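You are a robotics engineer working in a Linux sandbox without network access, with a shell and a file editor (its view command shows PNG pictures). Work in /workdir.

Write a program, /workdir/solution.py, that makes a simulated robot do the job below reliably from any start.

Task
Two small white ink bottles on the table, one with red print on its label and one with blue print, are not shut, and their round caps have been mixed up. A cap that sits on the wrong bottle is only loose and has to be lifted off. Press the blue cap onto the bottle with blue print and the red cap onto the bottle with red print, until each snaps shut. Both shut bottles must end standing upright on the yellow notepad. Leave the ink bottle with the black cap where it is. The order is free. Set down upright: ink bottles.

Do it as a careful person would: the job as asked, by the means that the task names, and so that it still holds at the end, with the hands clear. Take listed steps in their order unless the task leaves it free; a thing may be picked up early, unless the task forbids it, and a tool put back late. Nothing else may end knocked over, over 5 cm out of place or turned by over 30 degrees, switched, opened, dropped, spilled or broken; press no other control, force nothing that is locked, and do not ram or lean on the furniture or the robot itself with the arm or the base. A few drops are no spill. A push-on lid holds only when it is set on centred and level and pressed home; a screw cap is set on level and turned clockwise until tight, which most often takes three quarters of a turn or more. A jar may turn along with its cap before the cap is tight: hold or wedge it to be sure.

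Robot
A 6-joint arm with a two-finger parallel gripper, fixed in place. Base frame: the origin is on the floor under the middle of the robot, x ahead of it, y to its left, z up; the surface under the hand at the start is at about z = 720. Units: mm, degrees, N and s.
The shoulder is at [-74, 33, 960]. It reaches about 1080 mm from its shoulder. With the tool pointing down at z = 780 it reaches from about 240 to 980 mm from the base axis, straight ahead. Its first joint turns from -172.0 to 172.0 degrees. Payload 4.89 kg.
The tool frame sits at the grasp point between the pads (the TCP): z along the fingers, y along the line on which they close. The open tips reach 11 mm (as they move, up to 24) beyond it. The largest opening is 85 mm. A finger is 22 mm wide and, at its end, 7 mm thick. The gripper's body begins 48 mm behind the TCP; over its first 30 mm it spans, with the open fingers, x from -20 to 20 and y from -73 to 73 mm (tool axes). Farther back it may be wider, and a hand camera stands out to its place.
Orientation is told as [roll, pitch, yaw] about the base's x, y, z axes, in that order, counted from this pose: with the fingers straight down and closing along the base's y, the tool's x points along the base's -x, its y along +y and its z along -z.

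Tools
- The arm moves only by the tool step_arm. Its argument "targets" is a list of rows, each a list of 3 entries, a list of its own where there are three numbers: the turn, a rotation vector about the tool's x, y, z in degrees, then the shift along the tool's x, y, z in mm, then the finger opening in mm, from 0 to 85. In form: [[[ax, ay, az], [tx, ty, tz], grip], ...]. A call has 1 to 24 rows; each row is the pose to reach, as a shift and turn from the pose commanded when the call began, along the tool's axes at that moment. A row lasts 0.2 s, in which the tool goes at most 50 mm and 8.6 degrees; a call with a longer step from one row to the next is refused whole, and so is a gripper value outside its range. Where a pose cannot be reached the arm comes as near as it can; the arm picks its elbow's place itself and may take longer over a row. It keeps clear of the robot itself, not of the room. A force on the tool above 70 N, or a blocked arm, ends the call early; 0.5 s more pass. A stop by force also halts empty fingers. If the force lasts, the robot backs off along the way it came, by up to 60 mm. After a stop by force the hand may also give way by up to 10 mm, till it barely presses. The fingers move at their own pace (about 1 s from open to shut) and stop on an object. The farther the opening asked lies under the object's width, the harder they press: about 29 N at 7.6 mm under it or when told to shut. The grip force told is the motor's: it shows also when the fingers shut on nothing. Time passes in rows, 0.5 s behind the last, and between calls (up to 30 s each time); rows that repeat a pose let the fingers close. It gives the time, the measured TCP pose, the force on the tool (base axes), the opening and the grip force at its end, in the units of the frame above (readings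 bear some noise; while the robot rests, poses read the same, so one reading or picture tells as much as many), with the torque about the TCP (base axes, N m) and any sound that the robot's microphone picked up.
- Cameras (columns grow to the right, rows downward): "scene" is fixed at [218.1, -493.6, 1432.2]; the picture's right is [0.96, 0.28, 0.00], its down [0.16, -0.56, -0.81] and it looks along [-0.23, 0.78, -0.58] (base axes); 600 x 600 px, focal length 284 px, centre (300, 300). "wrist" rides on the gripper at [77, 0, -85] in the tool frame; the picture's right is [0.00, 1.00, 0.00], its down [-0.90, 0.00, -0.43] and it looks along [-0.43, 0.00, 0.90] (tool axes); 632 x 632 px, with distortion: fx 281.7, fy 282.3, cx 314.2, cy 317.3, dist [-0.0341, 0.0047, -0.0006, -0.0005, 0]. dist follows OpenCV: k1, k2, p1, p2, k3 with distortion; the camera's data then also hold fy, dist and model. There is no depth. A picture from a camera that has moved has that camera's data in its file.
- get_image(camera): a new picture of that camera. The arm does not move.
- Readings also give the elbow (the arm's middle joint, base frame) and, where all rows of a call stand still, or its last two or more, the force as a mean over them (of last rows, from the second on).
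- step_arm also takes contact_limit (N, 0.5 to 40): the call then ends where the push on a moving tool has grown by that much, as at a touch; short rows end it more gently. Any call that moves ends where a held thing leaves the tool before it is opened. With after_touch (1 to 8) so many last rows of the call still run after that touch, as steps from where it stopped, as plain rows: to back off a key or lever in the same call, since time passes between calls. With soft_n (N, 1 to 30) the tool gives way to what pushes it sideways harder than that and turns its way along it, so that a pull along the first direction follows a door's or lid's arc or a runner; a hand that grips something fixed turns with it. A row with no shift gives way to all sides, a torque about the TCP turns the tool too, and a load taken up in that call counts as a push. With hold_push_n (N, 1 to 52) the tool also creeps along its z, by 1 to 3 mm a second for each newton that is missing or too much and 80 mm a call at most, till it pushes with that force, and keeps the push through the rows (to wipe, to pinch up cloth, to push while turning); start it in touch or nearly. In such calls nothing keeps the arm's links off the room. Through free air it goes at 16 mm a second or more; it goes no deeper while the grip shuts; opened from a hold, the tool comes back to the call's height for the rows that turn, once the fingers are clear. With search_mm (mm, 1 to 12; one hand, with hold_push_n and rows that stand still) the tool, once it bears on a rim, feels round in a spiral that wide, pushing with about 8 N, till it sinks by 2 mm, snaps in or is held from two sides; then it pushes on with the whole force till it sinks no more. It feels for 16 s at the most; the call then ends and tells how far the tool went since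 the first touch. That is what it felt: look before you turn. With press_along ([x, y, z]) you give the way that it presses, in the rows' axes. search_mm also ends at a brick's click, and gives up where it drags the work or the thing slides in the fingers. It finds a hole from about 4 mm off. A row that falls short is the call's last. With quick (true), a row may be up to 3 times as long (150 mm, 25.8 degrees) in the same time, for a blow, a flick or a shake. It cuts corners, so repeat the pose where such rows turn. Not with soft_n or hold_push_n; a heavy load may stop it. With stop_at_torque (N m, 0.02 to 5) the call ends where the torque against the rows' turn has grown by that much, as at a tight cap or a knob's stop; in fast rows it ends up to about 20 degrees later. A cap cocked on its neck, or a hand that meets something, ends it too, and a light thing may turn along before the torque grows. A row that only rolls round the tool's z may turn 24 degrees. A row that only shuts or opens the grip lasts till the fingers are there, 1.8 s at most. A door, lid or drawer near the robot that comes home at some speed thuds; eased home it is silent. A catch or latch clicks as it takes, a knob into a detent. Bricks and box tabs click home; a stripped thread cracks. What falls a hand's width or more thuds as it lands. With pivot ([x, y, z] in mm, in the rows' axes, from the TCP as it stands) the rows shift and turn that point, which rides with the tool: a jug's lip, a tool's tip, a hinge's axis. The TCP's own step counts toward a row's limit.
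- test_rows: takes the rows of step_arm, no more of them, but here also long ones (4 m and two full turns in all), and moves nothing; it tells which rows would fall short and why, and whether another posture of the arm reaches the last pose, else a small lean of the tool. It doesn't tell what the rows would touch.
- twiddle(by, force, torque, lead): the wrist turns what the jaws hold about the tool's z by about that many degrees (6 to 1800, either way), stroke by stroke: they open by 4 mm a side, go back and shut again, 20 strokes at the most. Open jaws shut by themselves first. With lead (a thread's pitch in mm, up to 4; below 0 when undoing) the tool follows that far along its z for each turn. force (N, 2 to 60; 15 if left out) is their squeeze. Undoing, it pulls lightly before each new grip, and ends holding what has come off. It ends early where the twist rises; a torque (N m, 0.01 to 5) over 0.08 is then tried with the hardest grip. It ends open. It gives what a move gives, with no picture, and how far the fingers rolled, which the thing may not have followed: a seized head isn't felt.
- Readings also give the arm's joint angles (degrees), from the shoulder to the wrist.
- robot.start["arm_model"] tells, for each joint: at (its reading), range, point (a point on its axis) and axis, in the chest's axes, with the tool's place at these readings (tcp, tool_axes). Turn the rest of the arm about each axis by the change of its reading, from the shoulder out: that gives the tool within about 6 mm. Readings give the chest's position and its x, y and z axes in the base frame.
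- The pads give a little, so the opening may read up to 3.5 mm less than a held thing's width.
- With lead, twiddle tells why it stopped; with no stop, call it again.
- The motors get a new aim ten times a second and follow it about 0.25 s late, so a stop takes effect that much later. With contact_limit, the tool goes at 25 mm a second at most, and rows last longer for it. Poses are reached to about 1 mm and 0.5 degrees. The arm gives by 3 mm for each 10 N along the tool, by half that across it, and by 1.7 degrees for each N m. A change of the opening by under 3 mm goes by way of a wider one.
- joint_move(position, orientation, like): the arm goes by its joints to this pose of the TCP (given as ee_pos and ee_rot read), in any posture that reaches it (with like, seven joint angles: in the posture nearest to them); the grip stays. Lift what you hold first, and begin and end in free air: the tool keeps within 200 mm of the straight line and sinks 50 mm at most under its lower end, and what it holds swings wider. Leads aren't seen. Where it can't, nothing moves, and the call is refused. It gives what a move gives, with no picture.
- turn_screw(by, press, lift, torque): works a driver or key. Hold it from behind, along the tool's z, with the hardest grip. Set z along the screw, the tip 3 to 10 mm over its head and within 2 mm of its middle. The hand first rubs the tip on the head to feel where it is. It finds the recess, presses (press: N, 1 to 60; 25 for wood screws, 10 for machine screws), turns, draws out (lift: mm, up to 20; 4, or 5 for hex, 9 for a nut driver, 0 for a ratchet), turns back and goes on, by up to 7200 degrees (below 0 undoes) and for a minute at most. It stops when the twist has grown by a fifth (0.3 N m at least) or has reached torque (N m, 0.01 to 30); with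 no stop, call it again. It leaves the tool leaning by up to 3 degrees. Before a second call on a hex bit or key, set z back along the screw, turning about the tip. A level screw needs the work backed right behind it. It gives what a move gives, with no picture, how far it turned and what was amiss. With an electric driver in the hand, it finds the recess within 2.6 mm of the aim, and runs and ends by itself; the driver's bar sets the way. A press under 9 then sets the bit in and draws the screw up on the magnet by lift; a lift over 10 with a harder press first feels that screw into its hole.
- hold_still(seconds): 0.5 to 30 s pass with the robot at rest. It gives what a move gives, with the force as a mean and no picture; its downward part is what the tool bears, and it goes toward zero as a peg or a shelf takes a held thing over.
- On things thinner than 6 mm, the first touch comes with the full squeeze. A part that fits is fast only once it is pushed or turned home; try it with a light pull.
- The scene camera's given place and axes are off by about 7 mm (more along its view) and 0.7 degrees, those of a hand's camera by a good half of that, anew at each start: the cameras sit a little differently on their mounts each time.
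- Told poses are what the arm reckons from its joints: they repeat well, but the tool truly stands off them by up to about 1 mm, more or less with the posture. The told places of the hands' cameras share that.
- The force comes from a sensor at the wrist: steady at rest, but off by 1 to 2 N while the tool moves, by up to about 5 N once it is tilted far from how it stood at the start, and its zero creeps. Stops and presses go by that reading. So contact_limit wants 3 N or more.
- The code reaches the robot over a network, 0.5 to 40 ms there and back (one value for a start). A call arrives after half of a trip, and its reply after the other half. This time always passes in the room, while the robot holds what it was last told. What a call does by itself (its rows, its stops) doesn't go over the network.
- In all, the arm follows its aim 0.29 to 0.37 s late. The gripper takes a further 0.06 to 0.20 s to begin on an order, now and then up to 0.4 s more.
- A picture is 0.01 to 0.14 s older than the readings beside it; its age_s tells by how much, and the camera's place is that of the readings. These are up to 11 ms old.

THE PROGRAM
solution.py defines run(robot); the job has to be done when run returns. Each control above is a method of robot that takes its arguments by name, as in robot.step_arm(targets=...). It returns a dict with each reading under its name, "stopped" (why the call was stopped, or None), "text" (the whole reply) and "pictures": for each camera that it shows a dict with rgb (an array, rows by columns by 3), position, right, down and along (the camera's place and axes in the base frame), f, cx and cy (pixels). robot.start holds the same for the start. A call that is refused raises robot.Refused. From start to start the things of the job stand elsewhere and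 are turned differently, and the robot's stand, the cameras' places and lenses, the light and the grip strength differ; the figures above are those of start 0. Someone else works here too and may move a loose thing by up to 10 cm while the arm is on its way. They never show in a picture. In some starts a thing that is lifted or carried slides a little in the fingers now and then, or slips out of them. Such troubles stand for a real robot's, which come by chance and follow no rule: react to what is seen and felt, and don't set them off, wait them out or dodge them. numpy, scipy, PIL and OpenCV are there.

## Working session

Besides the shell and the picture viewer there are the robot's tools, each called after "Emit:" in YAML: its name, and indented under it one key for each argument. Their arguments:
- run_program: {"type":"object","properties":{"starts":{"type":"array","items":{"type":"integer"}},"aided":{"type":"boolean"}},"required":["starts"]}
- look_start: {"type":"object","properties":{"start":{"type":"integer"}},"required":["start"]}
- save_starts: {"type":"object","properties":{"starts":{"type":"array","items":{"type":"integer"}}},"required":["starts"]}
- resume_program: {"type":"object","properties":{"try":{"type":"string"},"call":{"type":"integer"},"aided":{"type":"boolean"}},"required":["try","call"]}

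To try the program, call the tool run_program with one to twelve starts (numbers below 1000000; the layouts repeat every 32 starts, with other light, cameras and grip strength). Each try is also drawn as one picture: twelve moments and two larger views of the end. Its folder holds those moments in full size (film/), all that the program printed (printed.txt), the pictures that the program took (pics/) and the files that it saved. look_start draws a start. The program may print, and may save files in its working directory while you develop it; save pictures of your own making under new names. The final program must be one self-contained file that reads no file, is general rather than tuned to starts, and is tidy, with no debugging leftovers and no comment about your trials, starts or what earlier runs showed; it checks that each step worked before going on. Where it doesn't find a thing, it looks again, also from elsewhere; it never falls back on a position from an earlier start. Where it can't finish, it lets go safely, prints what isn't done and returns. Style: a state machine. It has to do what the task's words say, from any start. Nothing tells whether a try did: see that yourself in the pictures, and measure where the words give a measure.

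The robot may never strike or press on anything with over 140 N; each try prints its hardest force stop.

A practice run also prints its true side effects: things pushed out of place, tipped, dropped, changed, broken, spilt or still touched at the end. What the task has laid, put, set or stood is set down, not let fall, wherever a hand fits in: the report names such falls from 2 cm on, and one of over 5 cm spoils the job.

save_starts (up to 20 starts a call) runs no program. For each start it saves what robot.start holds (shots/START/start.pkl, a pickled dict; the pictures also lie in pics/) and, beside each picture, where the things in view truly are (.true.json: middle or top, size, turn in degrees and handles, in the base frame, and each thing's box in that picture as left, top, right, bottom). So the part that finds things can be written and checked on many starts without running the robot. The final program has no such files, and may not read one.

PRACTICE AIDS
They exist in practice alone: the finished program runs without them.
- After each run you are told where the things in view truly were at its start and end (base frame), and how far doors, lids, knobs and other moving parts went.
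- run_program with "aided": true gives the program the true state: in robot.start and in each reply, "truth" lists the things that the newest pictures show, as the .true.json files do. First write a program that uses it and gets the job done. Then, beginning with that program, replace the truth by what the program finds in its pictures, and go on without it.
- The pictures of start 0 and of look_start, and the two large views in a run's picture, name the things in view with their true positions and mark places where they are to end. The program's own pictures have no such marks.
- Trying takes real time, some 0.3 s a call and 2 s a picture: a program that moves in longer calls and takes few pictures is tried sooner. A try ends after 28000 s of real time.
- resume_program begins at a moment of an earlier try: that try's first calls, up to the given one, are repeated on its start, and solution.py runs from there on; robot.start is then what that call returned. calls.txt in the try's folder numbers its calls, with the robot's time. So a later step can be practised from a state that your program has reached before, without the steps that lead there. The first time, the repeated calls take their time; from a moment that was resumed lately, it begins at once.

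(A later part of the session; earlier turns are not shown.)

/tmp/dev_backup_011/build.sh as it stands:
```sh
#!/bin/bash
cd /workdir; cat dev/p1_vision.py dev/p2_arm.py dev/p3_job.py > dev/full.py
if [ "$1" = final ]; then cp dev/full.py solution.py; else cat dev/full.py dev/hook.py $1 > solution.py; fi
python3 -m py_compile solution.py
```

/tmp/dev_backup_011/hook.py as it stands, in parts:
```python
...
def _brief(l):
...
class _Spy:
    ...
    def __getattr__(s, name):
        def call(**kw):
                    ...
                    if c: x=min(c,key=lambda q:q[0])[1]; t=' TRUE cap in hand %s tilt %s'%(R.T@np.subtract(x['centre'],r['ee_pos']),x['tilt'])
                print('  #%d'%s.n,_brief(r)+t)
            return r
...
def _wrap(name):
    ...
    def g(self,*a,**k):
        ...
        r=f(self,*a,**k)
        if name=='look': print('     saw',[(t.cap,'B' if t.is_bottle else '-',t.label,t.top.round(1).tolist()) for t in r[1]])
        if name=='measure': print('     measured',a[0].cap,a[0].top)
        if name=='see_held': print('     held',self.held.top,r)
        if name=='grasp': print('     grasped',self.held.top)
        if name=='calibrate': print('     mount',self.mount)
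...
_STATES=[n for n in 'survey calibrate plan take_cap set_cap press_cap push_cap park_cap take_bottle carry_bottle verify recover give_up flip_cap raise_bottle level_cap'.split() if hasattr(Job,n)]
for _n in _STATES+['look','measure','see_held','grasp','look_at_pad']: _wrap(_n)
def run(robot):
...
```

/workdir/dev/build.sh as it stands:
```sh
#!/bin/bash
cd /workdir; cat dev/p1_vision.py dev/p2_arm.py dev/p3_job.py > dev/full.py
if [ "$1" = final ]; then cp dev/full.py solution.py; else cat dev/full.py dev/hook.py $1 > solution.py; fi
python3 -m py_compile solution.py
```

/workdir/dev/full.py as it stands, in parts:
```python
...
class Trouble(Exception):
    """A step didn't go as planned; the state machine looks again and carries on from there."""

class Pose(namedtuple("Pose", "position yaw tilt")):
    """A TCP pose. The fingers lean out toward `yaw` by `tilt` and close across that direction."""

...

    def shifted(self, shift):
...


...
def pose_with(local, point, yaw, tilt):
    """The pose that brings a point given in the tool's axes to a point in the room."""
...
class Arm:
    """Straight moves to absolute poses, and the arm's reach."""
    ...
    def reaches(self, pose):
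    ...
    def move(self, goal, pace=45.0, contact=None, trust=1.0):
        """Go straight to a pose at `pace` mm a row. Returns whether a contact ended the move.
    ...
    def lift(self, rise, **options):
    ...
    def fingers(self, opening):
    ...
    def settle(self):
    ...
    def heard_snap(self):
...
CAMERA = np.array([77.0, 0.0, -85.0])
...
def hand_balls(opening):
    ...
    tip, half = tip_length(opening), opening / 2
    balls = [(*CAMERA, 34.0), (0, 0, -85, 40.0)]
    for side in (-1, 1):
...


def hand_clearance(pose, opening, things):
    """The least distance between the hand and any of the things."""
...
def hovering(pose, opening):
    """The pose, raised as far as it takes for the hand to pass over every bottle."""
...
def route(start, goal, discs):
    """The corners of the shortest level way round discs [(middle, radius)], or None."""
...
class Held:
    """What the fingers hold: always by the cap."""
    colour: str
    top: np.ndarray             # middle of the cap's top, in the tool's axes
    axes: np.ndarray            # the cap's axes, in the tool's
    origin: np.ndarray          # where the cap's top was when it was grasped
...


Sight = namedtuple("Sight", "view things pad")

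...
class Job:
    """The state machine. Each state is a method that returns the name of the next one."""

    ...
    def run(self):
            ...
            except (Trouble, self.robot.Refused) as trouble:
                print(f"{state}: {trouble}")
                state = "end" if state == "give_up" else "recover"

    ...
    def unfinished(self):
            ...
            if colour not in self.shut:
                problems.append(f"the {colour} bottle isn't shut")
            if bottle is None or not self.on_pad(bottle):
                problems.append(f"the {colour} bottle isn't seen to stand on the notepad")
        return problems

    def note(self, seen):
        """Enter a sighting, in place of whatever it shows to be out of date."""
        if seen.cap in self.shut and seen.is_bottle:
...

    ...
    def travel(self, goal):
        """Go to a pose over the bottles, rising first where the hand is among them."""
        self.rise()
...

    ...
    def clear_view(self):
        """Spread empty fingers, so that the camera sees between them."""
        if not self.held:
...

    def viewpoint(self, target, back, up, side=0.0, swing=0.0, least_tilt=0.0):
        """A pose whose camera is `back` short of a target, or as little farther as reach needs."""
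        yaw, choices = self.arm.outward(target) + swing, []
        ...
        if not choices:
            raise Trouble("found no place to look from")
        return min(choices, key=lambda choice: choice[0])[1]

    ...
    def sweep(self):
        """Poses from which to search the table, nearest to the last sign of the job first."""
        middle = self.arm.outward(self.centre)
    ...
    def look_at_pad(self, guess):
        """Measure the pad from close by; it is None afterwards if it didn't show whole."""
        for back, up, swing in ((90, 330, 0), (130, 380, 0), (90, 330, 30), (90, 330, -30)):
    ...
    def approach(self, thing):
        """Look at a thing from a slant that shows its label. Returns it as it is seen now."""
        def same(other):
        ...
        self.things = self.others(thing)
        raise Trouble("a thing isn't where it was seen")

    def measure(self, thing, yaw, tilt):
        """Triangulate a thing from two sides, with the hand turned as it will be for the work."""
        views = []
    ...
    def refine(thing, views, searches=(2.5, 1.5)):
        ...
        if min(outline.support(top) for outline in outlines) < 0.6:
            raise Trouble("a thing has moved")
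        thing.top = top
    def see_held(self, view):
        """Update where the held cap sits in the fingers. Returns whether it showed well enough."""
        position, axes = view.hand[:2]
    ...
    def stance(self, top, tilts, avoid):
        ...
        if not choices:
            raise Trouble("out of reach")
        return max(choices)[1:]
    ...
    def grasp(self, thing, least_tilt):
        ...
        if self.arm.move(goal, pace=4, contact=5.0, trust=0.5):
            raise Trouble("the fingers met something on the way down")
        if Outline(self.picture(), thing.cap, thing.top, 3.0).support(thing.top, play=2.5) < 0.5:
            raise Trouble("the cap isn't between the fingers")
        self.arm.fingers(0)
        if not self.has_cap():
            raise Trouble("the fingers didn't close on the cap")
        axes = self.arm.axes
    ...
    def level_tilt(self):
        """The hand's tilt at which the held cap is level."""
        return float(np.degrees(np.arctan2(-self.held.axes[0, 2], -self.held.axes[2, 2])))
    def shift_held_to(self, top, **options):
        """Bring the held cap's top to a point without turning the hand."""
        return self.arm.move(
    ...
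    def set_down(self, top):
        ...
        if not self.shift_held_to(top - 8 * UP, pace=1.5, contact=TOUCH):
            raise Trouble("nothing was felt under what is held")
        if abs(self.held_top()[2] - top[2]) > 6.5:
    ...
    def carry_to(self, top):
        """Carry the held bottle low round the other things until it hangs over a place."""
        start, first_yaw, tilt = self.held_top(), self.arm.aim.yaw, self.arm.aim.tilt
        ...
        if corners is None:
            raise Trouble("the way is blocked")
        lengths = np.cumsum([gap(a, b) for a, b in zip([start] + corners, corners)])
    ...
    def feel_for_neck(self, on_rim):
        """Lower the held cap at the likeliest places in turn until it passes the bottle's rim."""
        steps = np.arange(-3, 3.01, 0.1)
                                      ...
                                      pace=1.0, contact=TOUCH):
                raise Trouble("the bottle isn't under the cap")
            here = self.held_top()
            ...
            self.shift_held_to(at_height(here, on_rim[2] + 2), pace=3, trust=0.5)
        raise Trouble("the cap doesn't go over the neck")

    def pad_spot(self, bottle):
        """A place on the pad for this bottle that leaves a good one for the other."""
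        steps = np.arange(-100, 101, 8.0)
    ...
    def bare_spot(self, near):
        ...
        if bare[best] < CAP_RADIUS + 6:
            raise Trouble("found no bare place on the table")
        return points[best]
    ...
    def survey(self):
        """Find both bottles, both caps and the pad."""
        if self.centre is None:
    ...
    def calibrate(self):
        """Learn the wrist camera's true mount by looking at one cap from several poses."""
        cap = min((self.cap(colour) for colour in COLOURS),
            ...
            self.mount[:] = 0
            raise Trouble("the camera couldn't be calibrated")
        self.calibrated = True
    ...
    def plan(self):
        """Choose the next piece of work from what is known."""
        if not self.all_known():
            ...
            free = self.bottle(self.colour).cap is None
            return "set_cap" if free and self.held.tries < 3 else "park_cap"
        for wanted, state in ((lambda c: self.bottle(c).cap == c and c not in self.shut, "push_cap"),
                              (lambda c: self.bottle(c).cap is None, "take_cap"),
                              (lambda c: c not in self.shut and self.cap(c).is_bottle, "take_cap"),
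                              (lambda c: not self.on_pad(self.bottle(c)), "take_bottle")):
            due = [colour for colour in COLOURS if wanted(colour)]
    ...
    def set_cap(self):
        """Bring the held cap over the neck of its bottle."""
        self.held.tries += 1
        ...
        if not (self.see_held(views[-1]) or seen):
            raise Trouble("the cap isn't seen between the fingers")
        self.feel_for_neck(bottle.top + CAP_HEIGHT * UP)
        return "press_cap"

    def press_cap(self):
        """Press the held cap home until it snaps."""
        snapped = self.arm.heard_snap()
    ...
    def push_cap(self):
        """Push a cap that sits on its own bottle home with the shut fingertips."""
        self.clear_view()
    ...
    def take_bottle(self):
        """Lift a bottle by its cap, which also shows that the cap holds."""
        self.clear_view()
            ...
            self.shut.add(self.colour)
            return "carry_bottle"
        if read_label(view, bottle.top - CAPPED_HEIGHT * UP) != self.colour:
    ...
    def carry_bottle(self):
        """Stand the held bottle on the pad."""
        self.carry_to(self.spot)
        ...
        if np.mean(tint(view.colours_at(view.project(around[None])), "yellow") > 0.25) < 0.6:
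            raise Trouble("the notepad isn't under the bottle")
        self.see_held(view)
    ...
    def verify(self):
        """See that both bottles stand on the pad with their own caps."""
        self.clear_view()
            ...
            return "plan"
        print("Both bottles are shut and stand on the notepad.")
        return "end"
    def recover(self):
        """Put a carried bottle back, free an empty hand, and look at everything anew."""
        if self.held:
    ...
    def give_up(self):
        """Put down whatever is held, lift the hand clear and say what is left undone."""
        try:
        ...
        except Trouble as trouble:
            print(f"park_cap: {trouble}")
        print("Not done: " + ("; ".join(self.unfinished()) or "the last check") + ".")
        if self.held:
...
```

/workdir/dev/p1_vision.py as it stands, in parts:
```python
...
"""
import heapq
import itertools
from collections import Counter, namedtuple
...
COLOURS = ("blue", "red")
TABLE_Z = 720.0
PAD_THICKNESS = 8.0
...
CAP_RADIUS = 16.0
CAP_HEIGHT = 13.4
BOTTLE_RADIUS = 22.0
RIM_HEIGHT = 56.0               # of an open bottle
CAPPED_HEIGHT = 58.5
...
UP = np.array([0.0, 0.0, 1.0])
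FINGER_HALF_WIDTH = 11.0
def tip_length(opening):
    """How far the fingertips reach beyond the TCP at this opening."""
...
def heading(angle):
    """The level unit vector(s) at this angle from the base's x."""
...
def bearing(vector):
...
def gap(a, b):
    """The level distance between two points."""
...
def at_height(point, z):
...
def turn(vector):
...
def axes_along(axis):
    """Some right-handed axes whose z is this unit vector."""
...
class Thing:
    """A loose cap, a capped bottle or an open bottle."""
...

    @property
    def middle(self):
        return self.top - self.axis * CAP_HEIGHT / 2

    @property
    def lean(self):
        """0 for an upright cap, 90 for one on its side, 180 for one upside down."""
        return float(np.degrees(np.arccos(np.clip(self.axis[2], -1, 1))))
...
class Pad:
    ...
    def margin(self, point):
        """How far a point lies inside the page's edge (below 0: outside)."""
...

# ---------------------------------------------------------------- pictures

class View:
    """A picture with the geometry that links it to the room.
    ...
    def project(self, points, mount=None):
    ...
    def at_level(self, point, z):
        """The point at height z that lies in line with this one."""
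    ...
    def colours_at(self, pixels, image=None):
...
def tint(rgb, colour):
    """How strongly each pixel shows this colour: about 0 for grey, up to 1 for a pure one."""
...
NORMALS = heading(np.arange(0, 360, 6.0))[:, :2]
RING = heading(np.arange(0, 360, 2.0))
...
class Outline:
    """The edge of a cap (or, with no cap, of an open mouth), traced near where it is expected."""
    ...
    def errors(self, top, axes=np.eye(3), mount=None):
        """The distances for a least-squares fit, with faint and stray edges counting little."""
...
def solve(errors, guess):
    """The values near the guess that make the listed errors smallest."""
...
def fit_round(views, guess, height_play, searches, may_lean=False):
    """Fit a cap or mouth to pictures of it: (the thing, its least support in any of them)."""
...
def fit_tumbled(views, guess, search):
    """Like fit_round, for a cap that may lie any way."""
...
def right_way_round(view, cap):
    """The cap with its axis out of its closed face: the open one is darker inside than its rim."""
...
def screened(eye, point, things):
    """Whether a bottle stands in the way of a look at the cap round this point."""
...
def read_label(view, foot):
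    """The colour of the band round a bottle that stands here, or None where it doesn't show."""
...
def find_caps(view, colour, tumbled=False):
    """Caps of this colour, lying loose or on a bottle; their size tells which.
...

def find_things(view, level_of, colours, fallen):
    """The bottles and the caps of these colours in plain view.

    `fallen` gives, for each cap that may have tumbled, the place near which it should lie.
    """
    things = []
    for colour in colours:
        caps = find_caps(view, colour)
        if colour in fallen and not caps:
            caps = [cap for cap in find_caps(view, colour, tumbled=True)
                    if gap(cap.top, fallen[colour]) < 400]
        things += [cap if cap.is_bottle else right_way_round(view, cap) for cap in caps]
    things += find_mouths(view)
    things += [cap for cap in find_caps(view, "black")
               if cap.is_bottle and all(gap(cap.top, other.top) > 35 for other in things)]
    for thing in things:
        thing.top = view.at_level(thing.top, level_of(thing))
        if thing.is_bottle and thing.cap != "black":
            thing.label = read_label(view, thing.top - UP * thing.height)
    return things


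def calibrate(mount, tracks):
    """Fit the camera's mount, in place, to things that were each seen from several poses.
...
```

View /tmp/a.png

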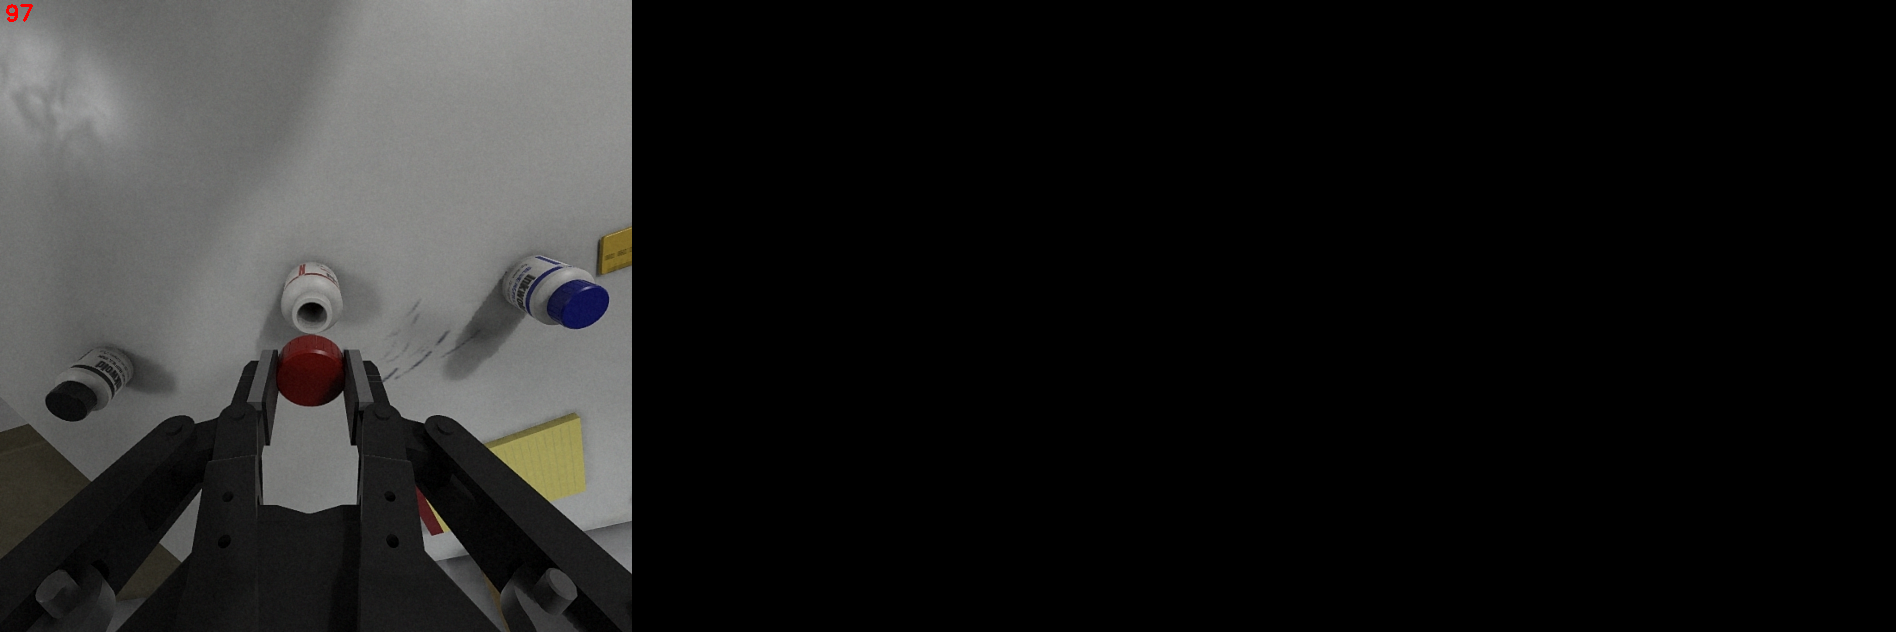

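```bash
cd /workdir && python3 - <<'E'
p='dev/p1_vision.py'; s=open(p).read()
old=s[s.index('def find_things('):s.index('def calibrate(')]
new='''def find_things(view, level_of, colours, fallen):
    """The bottles and the caps of these colours in plain view.

    The caps of the `fallen` colours may lie any way.
    """
    things = []
    for colour in colours:
        caps = find_caps(view, colour)
        if colour in fallen and not caps:
            caps = find_caps(view, colour, tumbled=True)
        things += [cap if cap.is_bottle else right_way_round(view, cap) for cap in caps]
    things += find_mouths(view)
    things += [cap for cap in find_caps(view, "black")
               if cap.is_bottle and all(gap(cap.top, other.top) > 35 for other in things)]
    for thing in things:
        thing.top = view.at_level(thing.top, level_of(thing))
        if thing.is_bottle and thing.cap != "black":
            thing.label = read_label(view, thing.top - UP * thing.height)
    return things


'''
s=s.replace(old,new)
s=s.replace('''    @property
    def height(self):
        """Of `top`''','''    @property
    def is_level(self):
        return abs(self.axis[2]) > 0.995

    @property
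    def height(self):
        """Of `top`''')
open(p,'w').write(s)

p='dev/p2_arm.py'; s=open(p).read()
s=s.replace("balls = [(*CAMERA, 34.0), (0, 0, -85, 40.0)]","balls = [(*CAMERA, 34.0), (0, 0, -85, 40.0), (0, 0, -150, 50.0)]")
open(p,'w').write(s)
E
cat > dev/p3_job.py <<'E'


# ---------------------------------------------------------------- the job

CAP_OPENING = 52.0              # finger opening round a cap
TILTS = (0.0, 6.0, 12.0, 18.0, 24.0, 30.0, 36.0)
TURN_TILTS = (-50.0, 36.0)      # the hand swings between these to turn a cap over
CARRY_Z = TABLE_Z + 19.0        # a carried bottle's foot: just over the pad and the flat things
SURVEY_Z = 1020.0
TOUCH, PRESS, HARD_PRESS = 3.0, 17.0, 38.0
NECK_PLAY = 0.55                # how far off centre a cap still drops over the neck
NECK_DEPTH = RIM_HEIGHT + CAP_HEIGHT - CAPPED_HEIGHT

# Ways to look at a place: the camera's distance back and up, and the hand's swing round it.
PAD_LOOKS = ((90, 330, 0), (130, 380, 0), (90, 330, 30), (90, 330, -30))
LABEL_LOOKS = ((130, 150, 0), (130, 150, 50))
THING_LOOKS = ((130, 180, 0), (150, 260, 0), (130, 180, 45), (130, 180, -45), (20, 220, 0))
SEARCH_LOOKS = ((20, 260, 0), (140, 200, 45), (140, 200, -45))


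@dataclass
class Held:
    """What the fingers hold: always by the cap."""
    colour: str
    top: np.ndarray             # middle of the cap's top, in the tool's axes
    axes: np.ndarray            # the cap's axes, in the tool's
    origin: np.ndarray          # where the cap's top was when it was grasped
    width: float                # the fingers' opening on it
    tries_left: int             # at setting it on its bottle, before it is laid down again
    with_bottle: bool = False


Sight = namedtuple("Sight", "view things pad")


def grip_pose(cap_middle, yaw, tilt, tip_gap):
    """The pose in which the shut fingertips end `tip_gap` over a level cap's lower edge."""
    ahead = min(6.0, tilt / 4)
    height = tip_gap + FINGER_HALF_WIDTH * abs(np.sin(np.radians(tilt))) - CAP_HEIGHT / 2
    return pose_with(UP * tip_length(2 * CAP_RADIUS),
                     cap_middle + ahead * heading(yaw) + height * UP, yaw, tilt)


def turning_poses(cap_middle, yaw, tilts, on_side):
    """The poses in which to take a cap and to put it down a quarter turn on, tips off the table."""
    heights = np.array([CAP_RADIUS, CAP_HEIGHT / 2])[::1 if on_side else -1]
    sines, cosines = np.sin(np.radians(tilts)), np.cos(np.radians(tilts))
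    x, beyond = np.linalg.solve(np.column_stack([-sines, cosines]),
                                heights - 2.0 - FINGER_HALF_WIDTH * np.abs(sines))
    local = np.array([x, 0.0, tip_length(2 * CAP_RADIUS) - beyond])
    return [pose_with(local, cap_middle + (height - heights[0]) * UP, yaw, tilt)
            for height, tilt in zip(heights, tilts)]


def uncapped(bottle):
    return Thing(bottle.top + (RIM_HEIGHT - CAPPED_HEIGHT) * UP, None, True, bottle.label)


class Job:
    """The state machine. Each state is a method that returns the name of the next one."""

    def __init__(self, robot):
        self.robot, self.arm = robot, Arm(robot)
        self.mount, self.calibrated = np.zeros(6), False
        self.things, self.pad, self.held = [], None, None
        self.shut = set()       # colours whose cap has snapped or has borne its bottle
        self.fallen = {}        # for each cap that may have tumbled: about where it should lie
        self.colour = None      # the colour being worked on
        self.centre = None      # where to begin looking
        self.spot = None        # where the carried bottle is to stand
        self.vain_surveys = 0
        self.visits = Counter()

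    def run(self):
        state = "survey"
        while state != "end":
            self.visits[state] += 1
            if self.visits[state] > 60 or self.visits["recover"] > 16:
                state = "give_up"
            try:
                state = getattr(self, state)()
            except (Trouble, self.robot.Refused) as trouble:
                print(f"{state}: {trouble}")
                state = "end" if state == "give_up" else "recover"

    # ------------------------------------------------------------ what is known

    def bottle(self, colour):
        return next((thing for thing in self.things if thing.label == colour), None)

    def cap(self, colour):
        return next((thing for thing in self.things if thing.cap == colour), None)

    def others(self, *these):
        return [thing for thing in self.things if all(thing is not this for this in these)]

    def unheld_colours(self):
        return [colour for colour in COLOURS if not (self.held and self.held.colour == colour)]

    def things_known(self):
        return all(map(self.bottle, COLOURS)) and all(map(self.cap, self.unheld_colours()))

    def all_known(self):
        return self.pad is not None and self.things_known()

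    def on_pad(self, thing):
        return self.pad is not None and self.pad.margin(thing.top) > BOTTLE_RADIUS + 2

    def level_of(self, thing):
        """The height of a thing's top when it rests where it is."""
        raised = self.pad is not None and self.pad.margin(thing.top) > 0
        return TABLE_Z + thing.height + PAD_THICKNESS * raised

    def unfinished(self):
        problems = []
        for colour in COLOURS:
            bottle = self.bottle(colour)
            if colour not in self.shut:
                problems.append(f"the {colour} bottle isn't shut")
            if bottle is None or not (bottle.is_level and self.on_pad(bottle)):
                problems.append(f"the {colour} bottle isn't seen to stand on the notepad")
        return problems

    def believable(self, seen):
        """Whether to take a sighting for true: other things can pass for a tumbled cap."""
        if seen.is_level:
            return True
        if seen.is_bottle:
            return bool(seen.label) or any(old.label and gap(old.top, seen.top) < 20
                                           for old in self.things)
        known = self.cap(seen.cap)
        return gap(seen.top, known.top) < 130 if known else gap(seen.top, self.fallen[seen.cap]) < 400

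    def note(self, seen):
        """Enter a sighting, in place of whatever it shows to be out of date."""
        if seen.is_bottle and seen.cap in self.shut:
            seen.label = seen.label or seen.cap
        for old in list(self.things):
            if gap(old.top, seen.top) < 15 and old.is_bottle and seen.is_bottle:
                seen.label = seen.label or old.label
            if (gap(old.top, seen.top) < 25 or (seen.cap and old.cap == seen.cap)
                    or (seen.label and old.label == seen.label)):
                self.things = self.others(old)
        self.things.append(seen)

    # ------------------------------------------------------------ looking

    def picture(self):
        self.arm.settle()
        picture = self.robot.get_image(camera="wrist")["pictures"]["wrist"]
        hand = (self.arm.position, self.arm.axes, self.arm.width, self.held is not None)
        return View(picture, self.mount, hand)

    def look(self, pose):
        """Take a picture from a pose and enter what it shows."""
        self.travel(pose)
        view = self.picture()
        pad = find_pad(view, view.eye, 2.2 * (view.eye[2] - TABLE_Z))
        if pad and pad.whole:
            self.pad = pad
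        things = find_things(view, self.level_of, self.unheld_colours(), self.fallen)
        things = list(filter(self.believable, things))
        for thing in things:
            self.note(thing)
        return Sight(view, things, pad)

    def travel(self, goal):
        """Go to a pose over the bottles, rising first where the hand is among them."""
        self.rise()
        self.arm.move(hovering(goal, self.arm.opening), pace=25 if self.held else 45)

    def rise(self):
        raised = hovering(self.arm.aim, self.arm.opening)
        if raised.position[2] > self.arm.aim.position[2] + 1:
            self.arm.move(raised, pace=10)

    def clear_view(self):
        """Spread empty fingers, so that the camera sees between them."""
        if not self.held:
            self.rise()
            self.arm.opening = 85.0

    def viewpoint(self, target, back, up, swing=0.0, side=0.0, tilts=(0.0, 10.0, 20.0, 30.0)):
        """A pose whose camera is `back` short of a target, or as little farther as reach needs."""
        yaw, choices = self.arm.outward(target) + swing, []
        for extra, tilt in itertools.product(range(0, 260, 15), tilts):
            eye = target - (back + extra) * heading(yaw) + side * heading(yaw + 90.0) + up * UP
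            pose = hovering(pose_with(CAMERA, eye, yaw, tilt), self.arm.opening)
            if self.arm.reaches(pose):
                rise = pose.position[2] + pose.axes[2] @ CAMERA - target[2]
                past_fingers = np.degrees(np.arctan2(back + extra + 20, rise)) - tilt - 28
                if past_fingers < 0:
                    return pose
                choices.append((past_fingers, pose))
        if not choices:
            raise Trouble("found no place to look from")
        return min(choices, key=lambda choice: choice[0])[1]

    def sweep(self):
        """Poses from which to search the table, nearest to the last sign of the job first."""
        middle = self.arm.outward(self.centre) + 8 * self.vain_surveys
        for swing in (0, -24, 24, -48, 48):
            for distance, tilt in ((570, 0.0), (740, 12.0)):
                yaw = middle + swing
                place = self.arm.shoulder + (distance - 50 * self.vain_surveys) * heading(yaw)
                pose = Pose(at_height(place, SURVEY_Z), yaw, tilt)
                if self.arm.reaches(pose):
                    yield pose

    def look_closer(self, hints, taken):
        """Read unread labels and look round the places in `hints`, till all things are known."""
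        while not self.things_known():
            unread = [thing.top for thing in self.things
                      if thing.is_bottle and not thing.label and thing.cap != "black"
                      and not all(map(self.bottle, COLOURS))]
            due = [(way, place) for way, place in [*itertools.product(LABEL_LOOKS, unread),
                                                   *itertools.product(SEARCH_LOOKS, hints)]
                   if not any(way == old_way and gap(place, old) < 20 for old_way, old in taken)]
            if not due:
                return
            way, place = due[0]
            taken.append(due[0])
            with contextlib.suppress(OutOfReach):
                self.look(self.viewpoint(place, *way))

    def look_at_pad(self, guess):
        """Measure the pad from close by; it is None afterwards if it didn't show whole."""
        for way in PAD_LOOKS:
            pad = self.look(self.viewpoint(guess, *way)).pad
            if pad is None:
                break
            if pad.whole:
                return
            guess = pad.middle
        self.pad = None

    def approach(self, thing):
        """Look at a thing from a slant that shows its label. Returns it as it is seen now."""
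        def same(other):
            return (other.cap == thing.cap and other.is_bottle == thing.is_bottle
                    and gap(other.top, thing.top) < 130
                    and (other.label == thing.label or thing.label is None))

        for way in THING_LOOKS:
            matches = list(filter(same, self.look(self.viewpoint(thing.top, *way)).things))
            if matches:
                return min(matches, key=lambda other: gap(other.top, thing.top))
        self.things = self.others(thing)
        raise Trouble("a thing isn't where it was seen")

    def measure(self, thing, yaw, tilt):
        """Triangulate a thing from two sides, with the hand turned as it will be for the work."""
        views, swing = [], yaw - self.arm.outward(thing.top)
        for side in (-50, 50):
            self.travel(self.viewpoint(thing.top, 35, 130, swing, side, (tilt,)))
            views.append(self.picture())
        self.refine(thing, views, 7.0)
        return views

    def refine(self, thing, views, search):
        level = replace(thing, top=thing.middle + UP * CAP_HEIGHT / 2, axis=UP)
        fitted, support = fit_round(views, level, 20.0, (search, 2.5, 1.5, 1.5))
        if thing.cap in self.fallen and support < 0.85:
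            tumbled, its_support = fit_tumbled(views, thing, search)
            if its_support > support + 0.1:
                fitted, support = tumbled, its_support
        if support < 0.6:
            raise Trouble("a thing has moved")
        if not thing.is_bottle:
            fitted = right_way_round(views[-1], fitted)
        thing.top, thing.axis = fitted.top, fitted.axis

    def see_held(self, view):
        """Update where the held cap sits in the fingers. Returns whether it showed well enough."""
        position, axes = view.hand[:2]
        before = np.append(self.held.top, 0.0)

        def placed(values):
            return position + axes @ values[:3], axes @ turn([0, values[3], 0]) @ self.held.axes

        def fit(values, turn_play):
            for search in (9.0, 4.0, 2.0, 1.5):
                top, cap_axes = placed(values)
                outline = Outline(view, self.held.colour, top, search, cap_axes)
                outline.weight *= np.abs(NORMALS[:, 1]) > 0.5
                values = solve(lambda trial: [outline.errors(*placed(trial)),
                                              (trial - before) / [30, 3, 30, turn_play]], values)
            return values, outline.support(*placed(values))

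        values, support = fit(before, 30.0)
        if abs(values[3]) < 3.0:
            values, support = fit(np.append(values[:3], 0.0), 0.01)
        if support > 0.45:
            self.held.top, self.held.axes = values[:3], turn([0, values[3], 0]) @ self.held.axes
        return support > 0.45

    # ------------------------------------------------------------ handling

    def stance(self, cap, tilts, avoid):
        """The (yaw, tilt) in which the hand takes a cap squarely and with most room."""
        choices = []
        for tilt, swing in itertools.product(tilts, range(-90, 91, 15 if cap.is_level else 5)):
            pose = grip_pose(cap.middle, self.arm.outward(cap.top) + swing, tilt, 1.0)
            if self.arm.reaches(pose) and self.arm.reaches(pose.shifted(70 * UP)):
                room = min(hand_clearance(pose, CAP_OPENING, avoid), 15.0)
                askew = abs(np.sin(2 * np.arcsin(np.clip(cap.axis @ pose.axes[:, 1], -1, 1))))
                choices.append((room - 10 * askew - 0.02 * abs(swing) - 0.2 * tilt, pose.yaw, tilt))
        if not choices:
            raise OutOfReach("out of reach")
        return max(choices)[1:]

    def line_up(self, thing, least_tilt=0.0):
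        """Measure a thing; returns the pose in which to take it by its cap."""
        tilts = [tilt for tilt in TILTS if tilt >= least_tilt]
        yaw, tilt = self.stance(thing, tilts, self.others(thing))
        self.arm.opening = CAP_OPENING
        self.measure(thing, yaw, tilt)
        if not thing.is_level:
            yaw, tilt = self.stance(thing, tilts, self.others(thing))
        return grip_pose(thing.middle, yaw, tilt, 0.8 if thing.is_bottle else 1.8)

    def grasp(self, thing, pose):
        """Take hold of a thing by its cap, in this pose."""
        self.travel(pose)
        if self.arm.move(pose, pace=4, contact=5.0, trust=0.5):
            raise Trouble("the fingers met something on the way down")
        view, cap_axes = self.picture(), axes_along(thing.axis)
        outline = Outline(view, thing.cap, thing.top, 3.0, cap_axes)
        if (outline.support(thing.top, cap_axes, play=2.5) < 0.5 and thing.is_level
                and not screened(view.eye, thing.top, self.others(thing))):
            raise Trouble("the cap isn't between the fingers")
        self.arm.fingers(0)
        least = 2 * CAP_RADIUS if thing.is_level else CAP_HEIGHT
        if not least - 3.5 < self.arm.width < 2 * CAP_RADIUS + 3.5:
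            raise Trouble("the fingers didn't close on the cap")
        top, axes = thing.middle + UP * CAP_HEIGHT / 2, self.arm.axes
        self.held = Held(thing.cap, axes.T @ (top - self.arm.position), axes.T, top,
                         self.arm.width, 3 if thing.lean < 6 else 0)
        self.things = self.others(thing)
        self.fallen.pop(thing.cap, None)

    def lift_off(self, bottle):
        """Lift the cap grasped on a bottle, and see whether the bottle comes along."""
        self.held.with_bottle = True
        self.shift_held_to(self.held.origin + (CARRY_Z - TABLE_Z) * UP, pace=3)
        view = self.picture()
        self.see_held(view)
        came = read_label(view, self.held_top() - CAPPED_HEIGHT * UP)
        stayed = read_label(view, self.held.origin - CAPPED_HEIGHT * UP)
        if came or (bottle.cap in self.shut and not stayed):
            if bottle.label != bottle.cap:
                raise Trouble("the wrong cap is fast on a bottle")
            self.shut.add(bottle.cap)
        else:
            self.held.with_bottle = False
            self.note(uncapped(bottle))

    def held_top(self):
        return self.arm.position + self.arm.axes @ self.held.top

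    def level_tilt(self):
        """The hand's tilt at which the held cap is level."""
        return float(np.degrees(np.arctan2(-self.held.axes[0, 2], -self.held.axes[2, 2])))

    def shift_held_to(self, top, **options):
        """Bring the held cap's top to a point without turning the hand."""
        return self.arm.move(
            self.arm.aim._replace(position=top - self.arm.axes @ self.held.top), **options)

    def lower(self, depth):
        """Lower what is held, by this much at the most, until it rests."""
        if not self.arm.lift(-depth, pace=1.5, contact=TOUCH):
            raise Trouble("nothing was felt under what is held")

    def stand_bottle(self, top):
        """Stand the held bottle down with its cap's top at about this point, and let go."""
        self.lower(self.held_top()[2] - top[2] + 8)
        if abs(self.held_top()[2] - top[2]) > 6.5:
            raise Trouble("the bottle rests on something else")
        self.note(Thing(at_height(self.held_top(), top[2]), self.held.colour, True, self.held.colour))
        self.release()

    def lay_cap(self):
        """Lay the held cap down where it hangs, and let go."""
        self.lower(self.held_top()[2] - TABLE_Z)
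        cap = Thing(at_height(self.held_top(), TABLE_Z + CAP_HEIGHT), self.held.colour)
        self.fallen[cap.cap] = cap.top
        self.note(cap)
        self.release()

    def release(self):
        self.arm.fingers(min(self.arm.width + 20, 85.0))
        self.held = None
        self.rise()

    def carry_to(self, top):
        """Carry the held bottle low round the other things until it hangs over a place."""
        start, first_yaw, tilt = self.held_top(), self.arm.aim.yaw, self.arm.aim.tilt
        yaw, _ = self.stance(Thing(top), (tilt,), self.things)
        corners = route(start, top, [(thing.top, 2 * BOTTLE_RADIUS + 18) for thing in self.things])
        if corners is None:
            raise Trouble("the way is blocked")
        lengths = np.cumsum([gap(a, b) for a, b in zip([start] + corners, corners)])
        for corner, share in zip(corners, lengths / max(lengths[-1], 1e-6)):
            self.arm.move(pose_with(self.held.top, at_height(corner, CARRY_Z + CAPPED_HEIGHT),
                                    first_yaw + share * (yaw - first_yaw), tilt), pace=15)

    def feel_for_neck(self, on_rim):
        """Lower the held cap at the likeliest places in turn until it passes the bottle's rim."""
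        steps = np.arange(-3, 3.01, 0.1)
        offsets = np.stack(np.meshgrid(steps, steps), -1)
        odds = (1 + np.sum(offsets ** 2, -1) / 0.6 ** 2) ** -2.0
        for _ in range(9):
            best = ndimage.gaussian_filter(odds, NECK_PLAY / 0.2)
            target = on_rim + at_height(offsets[np.unravel_index(best.argmax(), best.shape)], 0)
            for height in (3.5, 2.0) * 2:
                self.shift_held_to(target + height * UP, pace=6, trust=0.5)
                if gap(self.held_top(), target) < 0.3:
                    break
            if not self.shift_held_to(at_height(self.held_top(), on_rim[2] - NECK_DEPTH - 4),
                                      pace=1.0, contact=TOUCH):
                raise Trouble("the bottle isn't under the cap")
            here = self.held_top()
            if here[2] < on_rim[2] - 3.0:
                return
            miss = np.linalg.norm(offsets - (here - on_rim)[:2], axis=-1)
            odds *= np.clip((miss - NECK_PLAY) / 0.4 + 0.5, 0.03, 1)
            self.shift_held_to(at_height(here, on_rim[2] + 2), pace=3, trust=0.5)
        raise Trouble("the cap doesn't go over the neck")

    def pad_spot(self, bottle):
        """A place on the pad for this bottle that leaves a good one for the other."""
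        steps = np.arange(-100, 101, 8.0)
        grid = np.stack(np.meshgrid(steps, steps), -1).reshape(-1, 2)
        spots = self.pad.middle[:2] + grid @ self.pad.axes
        spots = spots[self.pad.margin(spots) > BOTTLE_RADIUS + 12]
        out = np.linalg.norm(spots - self.arm.shoulder[:2], axis=1)
        cost = np.maximum(out - 860, 0) + 0.03 * out + 0.8 * np.maximum(55 - self.pad.margin(spots), 0)
        for other in self.others(bottle):
            cost += 20 * np.maximum(74 - np.linalg.norm(spots - other.top[:2], axis=1), 0)
        if not any(self.on_pad(self.bottle(colour)) for colour in COLOURS):
            apart = np.linalg.norm(spots[:, None] - spots[None], axis=-1) > 76
            cost = cost + np.min(np.where(apart, cost, 1e4), axis=1)
        return at_height(spots[np.argmin(cost)], self.pad.middle[2] + CAPPED_HEIGHT)

    def bare_spot(self, near):
        """A roomy, bare place on the table near a point and well in reach."""
        near = at_height(self.arm.shoulder + 560 * heading(self.arm.outward(near)), TABLE_Z)
        points, bare = find_clutter(self.look(self.viewpoint(near, 60, 340)).view, near, 240)
        out = np.linalg.norm(points[..., :2] - self.arm.shoulder[:2], axis=-1)
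        score = (3 * np.minimum(bare, 70) - 0.2 * np.linalg.norm(points - near, axis=-1)
                 - 3 * np.maximum(np.abs(out - 560) - 70, 0))
        for thing in self.things:
            score -= 2 * np.maximum(130 - np.linalg.norm((points - thing.top)[..., :2], axis=-1), 0)
        best = np.unravel_index(score.argmax(), score.shape)
        if bare[best] < CAP_RADIUS + 6:
            raise Trouble("found no bare place on the table")
        return points[best]

    # ------------------------------------------------------------ states

    def survey(self):
        """Find both bottles, both caps and the pad."""
        if self.centre is None:
            scene = View(self.robot.start["pictures"]["scene"], np.zeros(6))
            pad = find_pad(scene, self.arm.shoulder, 1200)
            self.centre = pad.middle if pad else self.arm.position
        self.clear_view()
        hints = [*self.fallen.values(), *(thing.top for thing in self.things if thing.is_bottle)]
        self.things, self.pad, taken = [], None, []
        for count, pose in enumerate(self.sweep()):
            pad = self.look(pose).pad
            if count == 0:
                continue
            if pad and self.pad is None:
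                self.look_at_pad(pad.middle)
            self.look_closer(hints, taken)
            if self.all_known() and (self.cap("black") or count > 4):
                self.centre = np.mean([self.pad.middle, *(thing.top for thing in self.things)], 0)
                self.vain_surveys = 0
                return "plan" if self.calibrated else "calibrate"
        for colour in self.unheld_colours():
            if not self.cap(colour):
                self.fallen.setdefault(colour, at_height(self.centre, TABLE_Z))
        self.vain_surveys += 1
        return "survey" if self.vain_surveys < 3 else "give_up"

    def calibrate(self):
        """Learn the wrist camera's true mount by looking at one cap from several poses."""
        cap = min((self.cap(colour) for colour in COLOURS),
                  key=lambda thing: abs(gap(thing.top, self.arm.shoulder) - 600))
        cap = self.approach(cap)
        sightings = []
        for way in ((70, 150, 70), (10, 140, 0, 70), (10, 140, 0, -70), (110, 150), (70, 150, -70),
                    (90, 240)):
            sight = self.look(self.viewpoint(cap.top, *way))
            sightings += [(sight.view, thing) for thing in sight.things if thing.cap]
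        tracks = []
        for thing in self.things:
            shown = [view for view, seen in sightings
                     if seen.cap == thing.cap and gap(seen.top, thing.top) < 14]
            if len(shown) > 1 and thing.lean == 0:
                tracks.append((thing, self.level_of(thing), shown))
        if max((len(shown) for _, _, shown in tracks), default=0) < 5 or (
                calibrate(self.mount, tracks) < 0.8):
            self.mount[:] = 0
            raise Trouble("the camera couldn't be calibrated")
        self.calibrated = True
        return "plan"

    def plan(self):
        """Choose the next piece of work from what is known."""
        if not self.all_known():
            return "survey"
        self.shut = {colour for colour in self.shut if self.bottle(colour).cap == colour}
        if self.held:
            self.colour = self.held.colour
            free = self.bottle(self.colour).cap is None
            return "set_cap" if free and self.held.tries_left else "park_cap"
        for wanted, state in ((lambda c: self.bottle(c).cap == c and c not in self.shut, "push_cap"),
                              (lambda c: self.bottle(c).cap is None, "take_cap"),
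                              (lambda c: c not in self.shut and self.cap(c).is_bottle, "take_cap"),
                              (lambda c: not self.on_pad(self.bottle(c)), "take_bottle")):
            due = [colour for colour in COLOURS if wanted(colour)]
            if due:
                self.colour = due[0]
                return state
        return "verify"

    def take_cap(self):
        """Pick the cap off the table or off a bottle on which it is loose."""
        self.clear_view()
        bottle = self.approach(self.bottle(self.colour))
        _, tilt = self.stance(bottle, TILTS, self.others(bottle))
        if self.cap(self.colour) is None:
            return "survey"
        cap = self.approach(self.cap(self.colour))
        pose = self.line_up(cap, tilt)
        if cap.lean > 75 and not cap.is_bottle and self.turn_over(cap):
            return "plan"
        self.grasp(cap, pose)
        if not cap.is_bottle:
            self.arm.lift(16, pace=3)
            return "plan"
        self.lift_off(cap)
        if self.held.with_bottle:
            self.stand_bottle(self.held.origin)
        return "plan"

    def turn_over(self, cap):
        """Give a cap on its side or upside down a quarter turn, if there is room for that."""
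        outward, on_side = self.arm.outward(cap.top), cap.lean < 135
        swings = range(-90, 91, 15)
        if on_side:
            swings = [(bearing(cap.axis) - outward + 90) % 180 - 90]
            self.travel(self.viewpoint(cap.middle, 120, 120, swings[0]))
            seen = right_way_round(self.picture(), cap)
            cap.top, cap.axis = seen.top, seen.axis
        choices = []
        for swing, tilts in itertools.product(swings, (TURN_TILTS, TURN_TILTS[::-1])):
            poses = turning_poses(cap.middle, outward + swing, tilts, on_side)
            if on_side and (cap.axis @ heading(outward + swing)) * tilts[1] < 0:
                continue
            room = min(hand_clearance(pose, CAP_OPENING, self.others(cap)) for pose in poses)
            if room > 10 and all(self.arm.reaches(pose.shifted(rise * UP))
                                 for pose in poses for rise in (0, 70)):
                choices.append((min(room, 30.0) - 0.05 * abs(swing), poses))
        if not choices or gap(cap.top, self.arm.shoulder) > 720:
            return False
        taking, laying = max(choices, key=lambda choice: choice[0])[1]
        self.grasp(cap, taking)
        self.arm.lift(25, pace=4)
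        self.arm.move(laying.shifted(18 * UP), pace=10)
        self.lay_cap()
        return True

    def park_cap(self):
        """Lay the held cap on the table, to take it anew from there."""
        top = self.bare_spot(self.held.origin) + CAP_HEIGHT * UP
        yaw, tilt = self.stance(Thing(top), (self.level_tilt(),), self.things)
        self.travel(pose_with(self.held.top, top, yaw, tilt))
        self.shift_held_to(top + 25 * UP, pace=8)
        self.lay_cap()
        return "plan"

    def set_cap(self):
        """Bring the held cap over the neck of its bottle."""
        self.held.tries_left -= 1
        bottle = self.bottle(self.colour)
        try:
            yaw, tilt = self.stance(bottle, (self.level_tilt(),), self.others(bottle))
        except OutOfReach:
            return "park_cap"
        views = self.measure(bottle, yaw, tilt)
        seen = self.see_held(views[-1])
        self.travel(pose_with(self.held.top, bottle.top + 68 * UP, yaw, self.level_tilt()))
        views.append(self.picture())
        self.refine(bottle, views, 2.5)
        if not (self.see_held(views[-1]) or seen):
            raise Trouble("the cap isn't seen between the fingers")
        self.feel_for_neck(bottle.top + CAP_HEIGHT * UP)
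        return "press_cap"

    def press_cap(self):
        """Press the held cap home until it snaps."""
        snapped = self.arm.heard_snap()
        self.arm.lift(-12, pace=1, contact=PRESS)
        if snapped or self.arm.heard_snap():
            self.shut.add(self.colour)
        bottle = self.bottle(self.colour)
        bottle.top = at_height(self.held_top(), bottle.top[2] + CAPPED_HEIGHT - RIM_HEIGHT)
        bottle.cap = self.colour
        self.release()
        return "plan"

    def push_cap(self):
        """Push a cap that sits on its own bottle home with the shut fingertips."""
        self.clear_view()
        self.fallen[self.colour] = self.bottle(self.colour).top
        bottle = self.approach(self.bottle(self.colour))
        _, yaw, tilt = self.line_up(bottle)
        if not bottle.is_level or bottle.top[2] > self.level_of(bottle) + 7:
            return "take_cap"
        del self.fallen[self.colour]
        tip = np.array([FINGER_HALF_WIDTH * (tilt > 0), 0.0, tip_length(0)])
        self.arm.fingers(0)
        self.travel(pose_with(tip, bottle.top, yaw, tilt))
        self.arm.move(pose_with(tip, bottle.top + 3 * UP, yaw, tilt), pace=6)
        self.arm.lift(-21, pace=1, contact=HARD_PRESS)
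        snapped = self.arm.heard_snap()
        self.rise()
        if not snapped:
            return "take_bottle"
        self.shut.add(self.colour)
        return "plan"

    def take_bottle(self):
        """Lift a bottle by its cap, which also shows that the cap holds."""
        self.clear_view()
        self.look_at_pad(self.pad.middle)
        if not self.all_known():
            return "survey"
        bottle = self.approach(self.bottle(self.colour))
        if not self.all_known():
            return "survey"
        self.spot = bottle.top if self.on_pad(bottle) else self.pad_spot(bottle)
        _, tilt = self.stance(Thing(self.spot), TILTS, self.others(bottle))
        self.grasp(bottle, self.line_up(bottle, tilt))
        self.lift_off(bottle)
        return "carry_bottle" if self.held.with_bottle else "plan"

    def carry_bottle(self):
        """Stand the held bottle on the pad."""
        self.carry_to(self.spot)
        view = self.picture()
        around = at_height(self.spot, self.pad.middle[2]) + (BOTTLE_RADIUS + 8) * RING[::4]
        around = around[(around - self.spot) @ heading(self.arm.aim.yaw) < -12]
        if np.mean(tint(view.colours_at(view.project(around[None])), "yellow") > 0.25) < 0.6:
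            raise Trouble("the notepad isn't under the bottle")
        self.see_held(view)
        self.stand_bottle(self.spot)
        return "plan"

    def verify(self):
        """See that both bottles stand on the pad with their own caps."""
        self.clear_view()
        for colour in COLOURS:
            if self.bottle(colour):
                self.approach(self.bottle(colour))
        self.look_at_pad(self.pad.middle)
        if self.unfinished():
            return "plan"
        print("Both bottles are shut and stand on the notepad.")
        return "end"

    def recover(self):
        """Put a carried bottle back, free an empty hand, and look at everything anew."""
        if self.held:
            self.arm.fingers(0)
            if self.arm.width < self.held.width - 3.5:
                self.fallen[self.held.colour] = at_height(self.held_top(), TABLE_Z)
                self.held = None
        if self.held and self.held.with_bottle:
            if gap(self.held_top(), self.held.origin) > 5:
                self.carry_to(self.held.origin)
            self.stand_bottle(self.held.origin)
        elif not self.held and self.arm.opening == 0 and self.arm.width > 5:
            self.release()
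        self.rise()
        return "survey"

    def give_up(self):
        """Put down whatever is held, lift the hand clear and say what is left undone."""
        try:
            if self.held and not self.held.with_bottle:
                self.park_cap()
        except Trouble as trouble:
            print(f"park_cap: {trouble}")
        print("Not done: " + ("; ".join(self.unfinished()) or "the last check") + ".")
        if self.held:
            self.arm.lift(TABLE_Z - self.arm.position[2], pace=2, contact=TOUCH)
            self.release()
        self.rise()
        return "end"


def run(robot):
    Job(robot).run()
E
python3 - <<'E'
p='/workdir/dev/p3_job.py'; s=open(p).read()
s=s.replace('raise Trouble("found no place to look from")','raise OutOfReach("found no place to look from")')
open(p,'w').write(s)
p='/workdir/dev/p2_arm.py'; s=open(p).read()
s=s.replace('''class Pose(namedtuple''','''class OutOfReach(Trouble):
    """The arm can't take the pose that a step needs."""


class Pose(namedtuple''')
open(p,'w').write(s)
p='/workdir/dev/p1_vision.py'; s=open(p).read()
s=s.replace("import heapq\n","import contextlib\nimport heapq\n")
open(p,'w').write(s)
p='/workdir/dev/hook.py'; s=open(p).read()
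s=s.replace("t.top.round(1).tolist()) for t in r[1]]","t.top.round(1).tolist())+((round(t.lean),) if t.lean>1 else ()) for t in r[1]]")
s=s.replace("a[0].cap,a[0].top)","a[0].cap,a[0].top,'lean %.0f to %.0f'%(a[0].lean,bearing(a[0].axis)))")
s=s.replace("['look','measure','see_held','grasp','look_at_pad']","['look','measure','see_held','grasp','look_at_pad','turn_over']")
s=s.replace("        if name=='grasp'","        if name=='turn_over': print('TURNED',r)\n        if name=='grasp'")
s=s.replace("                print('  #%d'%s.n,_brief(r)+t)","                if name!='hold_still' or r['stopped']: print('  #%d'%s.n,_brief(r)+t)")
open(p,'w').write(s)
E
dev/build.sh; python3 -m pyflakes dev/full.py 2>&1 | head
```

```text
python3.13: No module named pyflakes
```

```bash
cd /workdir && python3 - <<'E'
p='/workdir/dev/p3_job.py'; s=open(p).read()
s=s.replace("thing.lean == 0:","thing.lean < 1:")
s=s.replace('''        return self.pad is not None and self.pad.margin(thing.top) > BOTTLE_RADIUS + 2''','''        return bool(self.pad and thing.is_level and self.pad.margin(thing.top) > BOTTLE_RADIUS + 2)''')
s=s.replace("if bottle is None or not (bottle.is_level and self.on_pad(bottle)):","if bottle is None or not self.on_pad(bottle):")
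s=s.replace('''        if cap.lean > 75 and not cap.is_bottle and self.turn_over(cap):''','''        if not cap.is_bottle and (abs(cap.lean - 90) < 15 or cap.lean > 172) and self.turn_over(cap):''')
open(p,'w').write(s)
E
cat > dev/x_drop.py <<'E'

_orig_set=Job.set_cap
_dropped=set()
def _set(self):
    if self.colour in _dropped: return _orig_set(self)
    _dropped.add(self.colour)
    rng=np.random.default_rng(int(abs(self.robot.start['pictures']['wrist']['rgb'][::7,::7].astype(int).sum()))+len(_dropped))
    b=self.bottle(self.colour)
    yaw,tilt=self.stance(b,(self.level_tilt(),),self.others(b))
    self.measure(b,yaw,tilt)
    mode=rng.choice(MODES); d=heading(rng.uniform(0,360))
    if mode=='rim': top=b.top+d*rng.uniform(2,9)+(CAP_HEIGHT+4)*UP
    elif mode=='high': top=b.top+d*rng.uniform(0,28)+rng.uniform(40,68)*UP
    else: top=b.top-heading(yaw)*rng.uniform(60,90)+45*UP; tilt=tilt-rng.uniform(45,65); 
    print('DROP',mode,top-b.top,tilt)
    pose=pose_with(self.held.top,top,yaw,tilt)
    if not self.arm.reaches(pose): pose=pose_with(self.held.top,top,yaw,self.level_tilt())
    self.travel(pose); self.arm.move(pose,pace=6)
    self.arm.fingers(45); self.arm.settle(); self.rise(); self.arm.fingers(0)
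    raise Trouble('test drop')
MODES=['rim','high','high','tilt']
Job.set_cap=_set
E
dev/build.sh dev/x_drop.py
```

```text
(no output)
```

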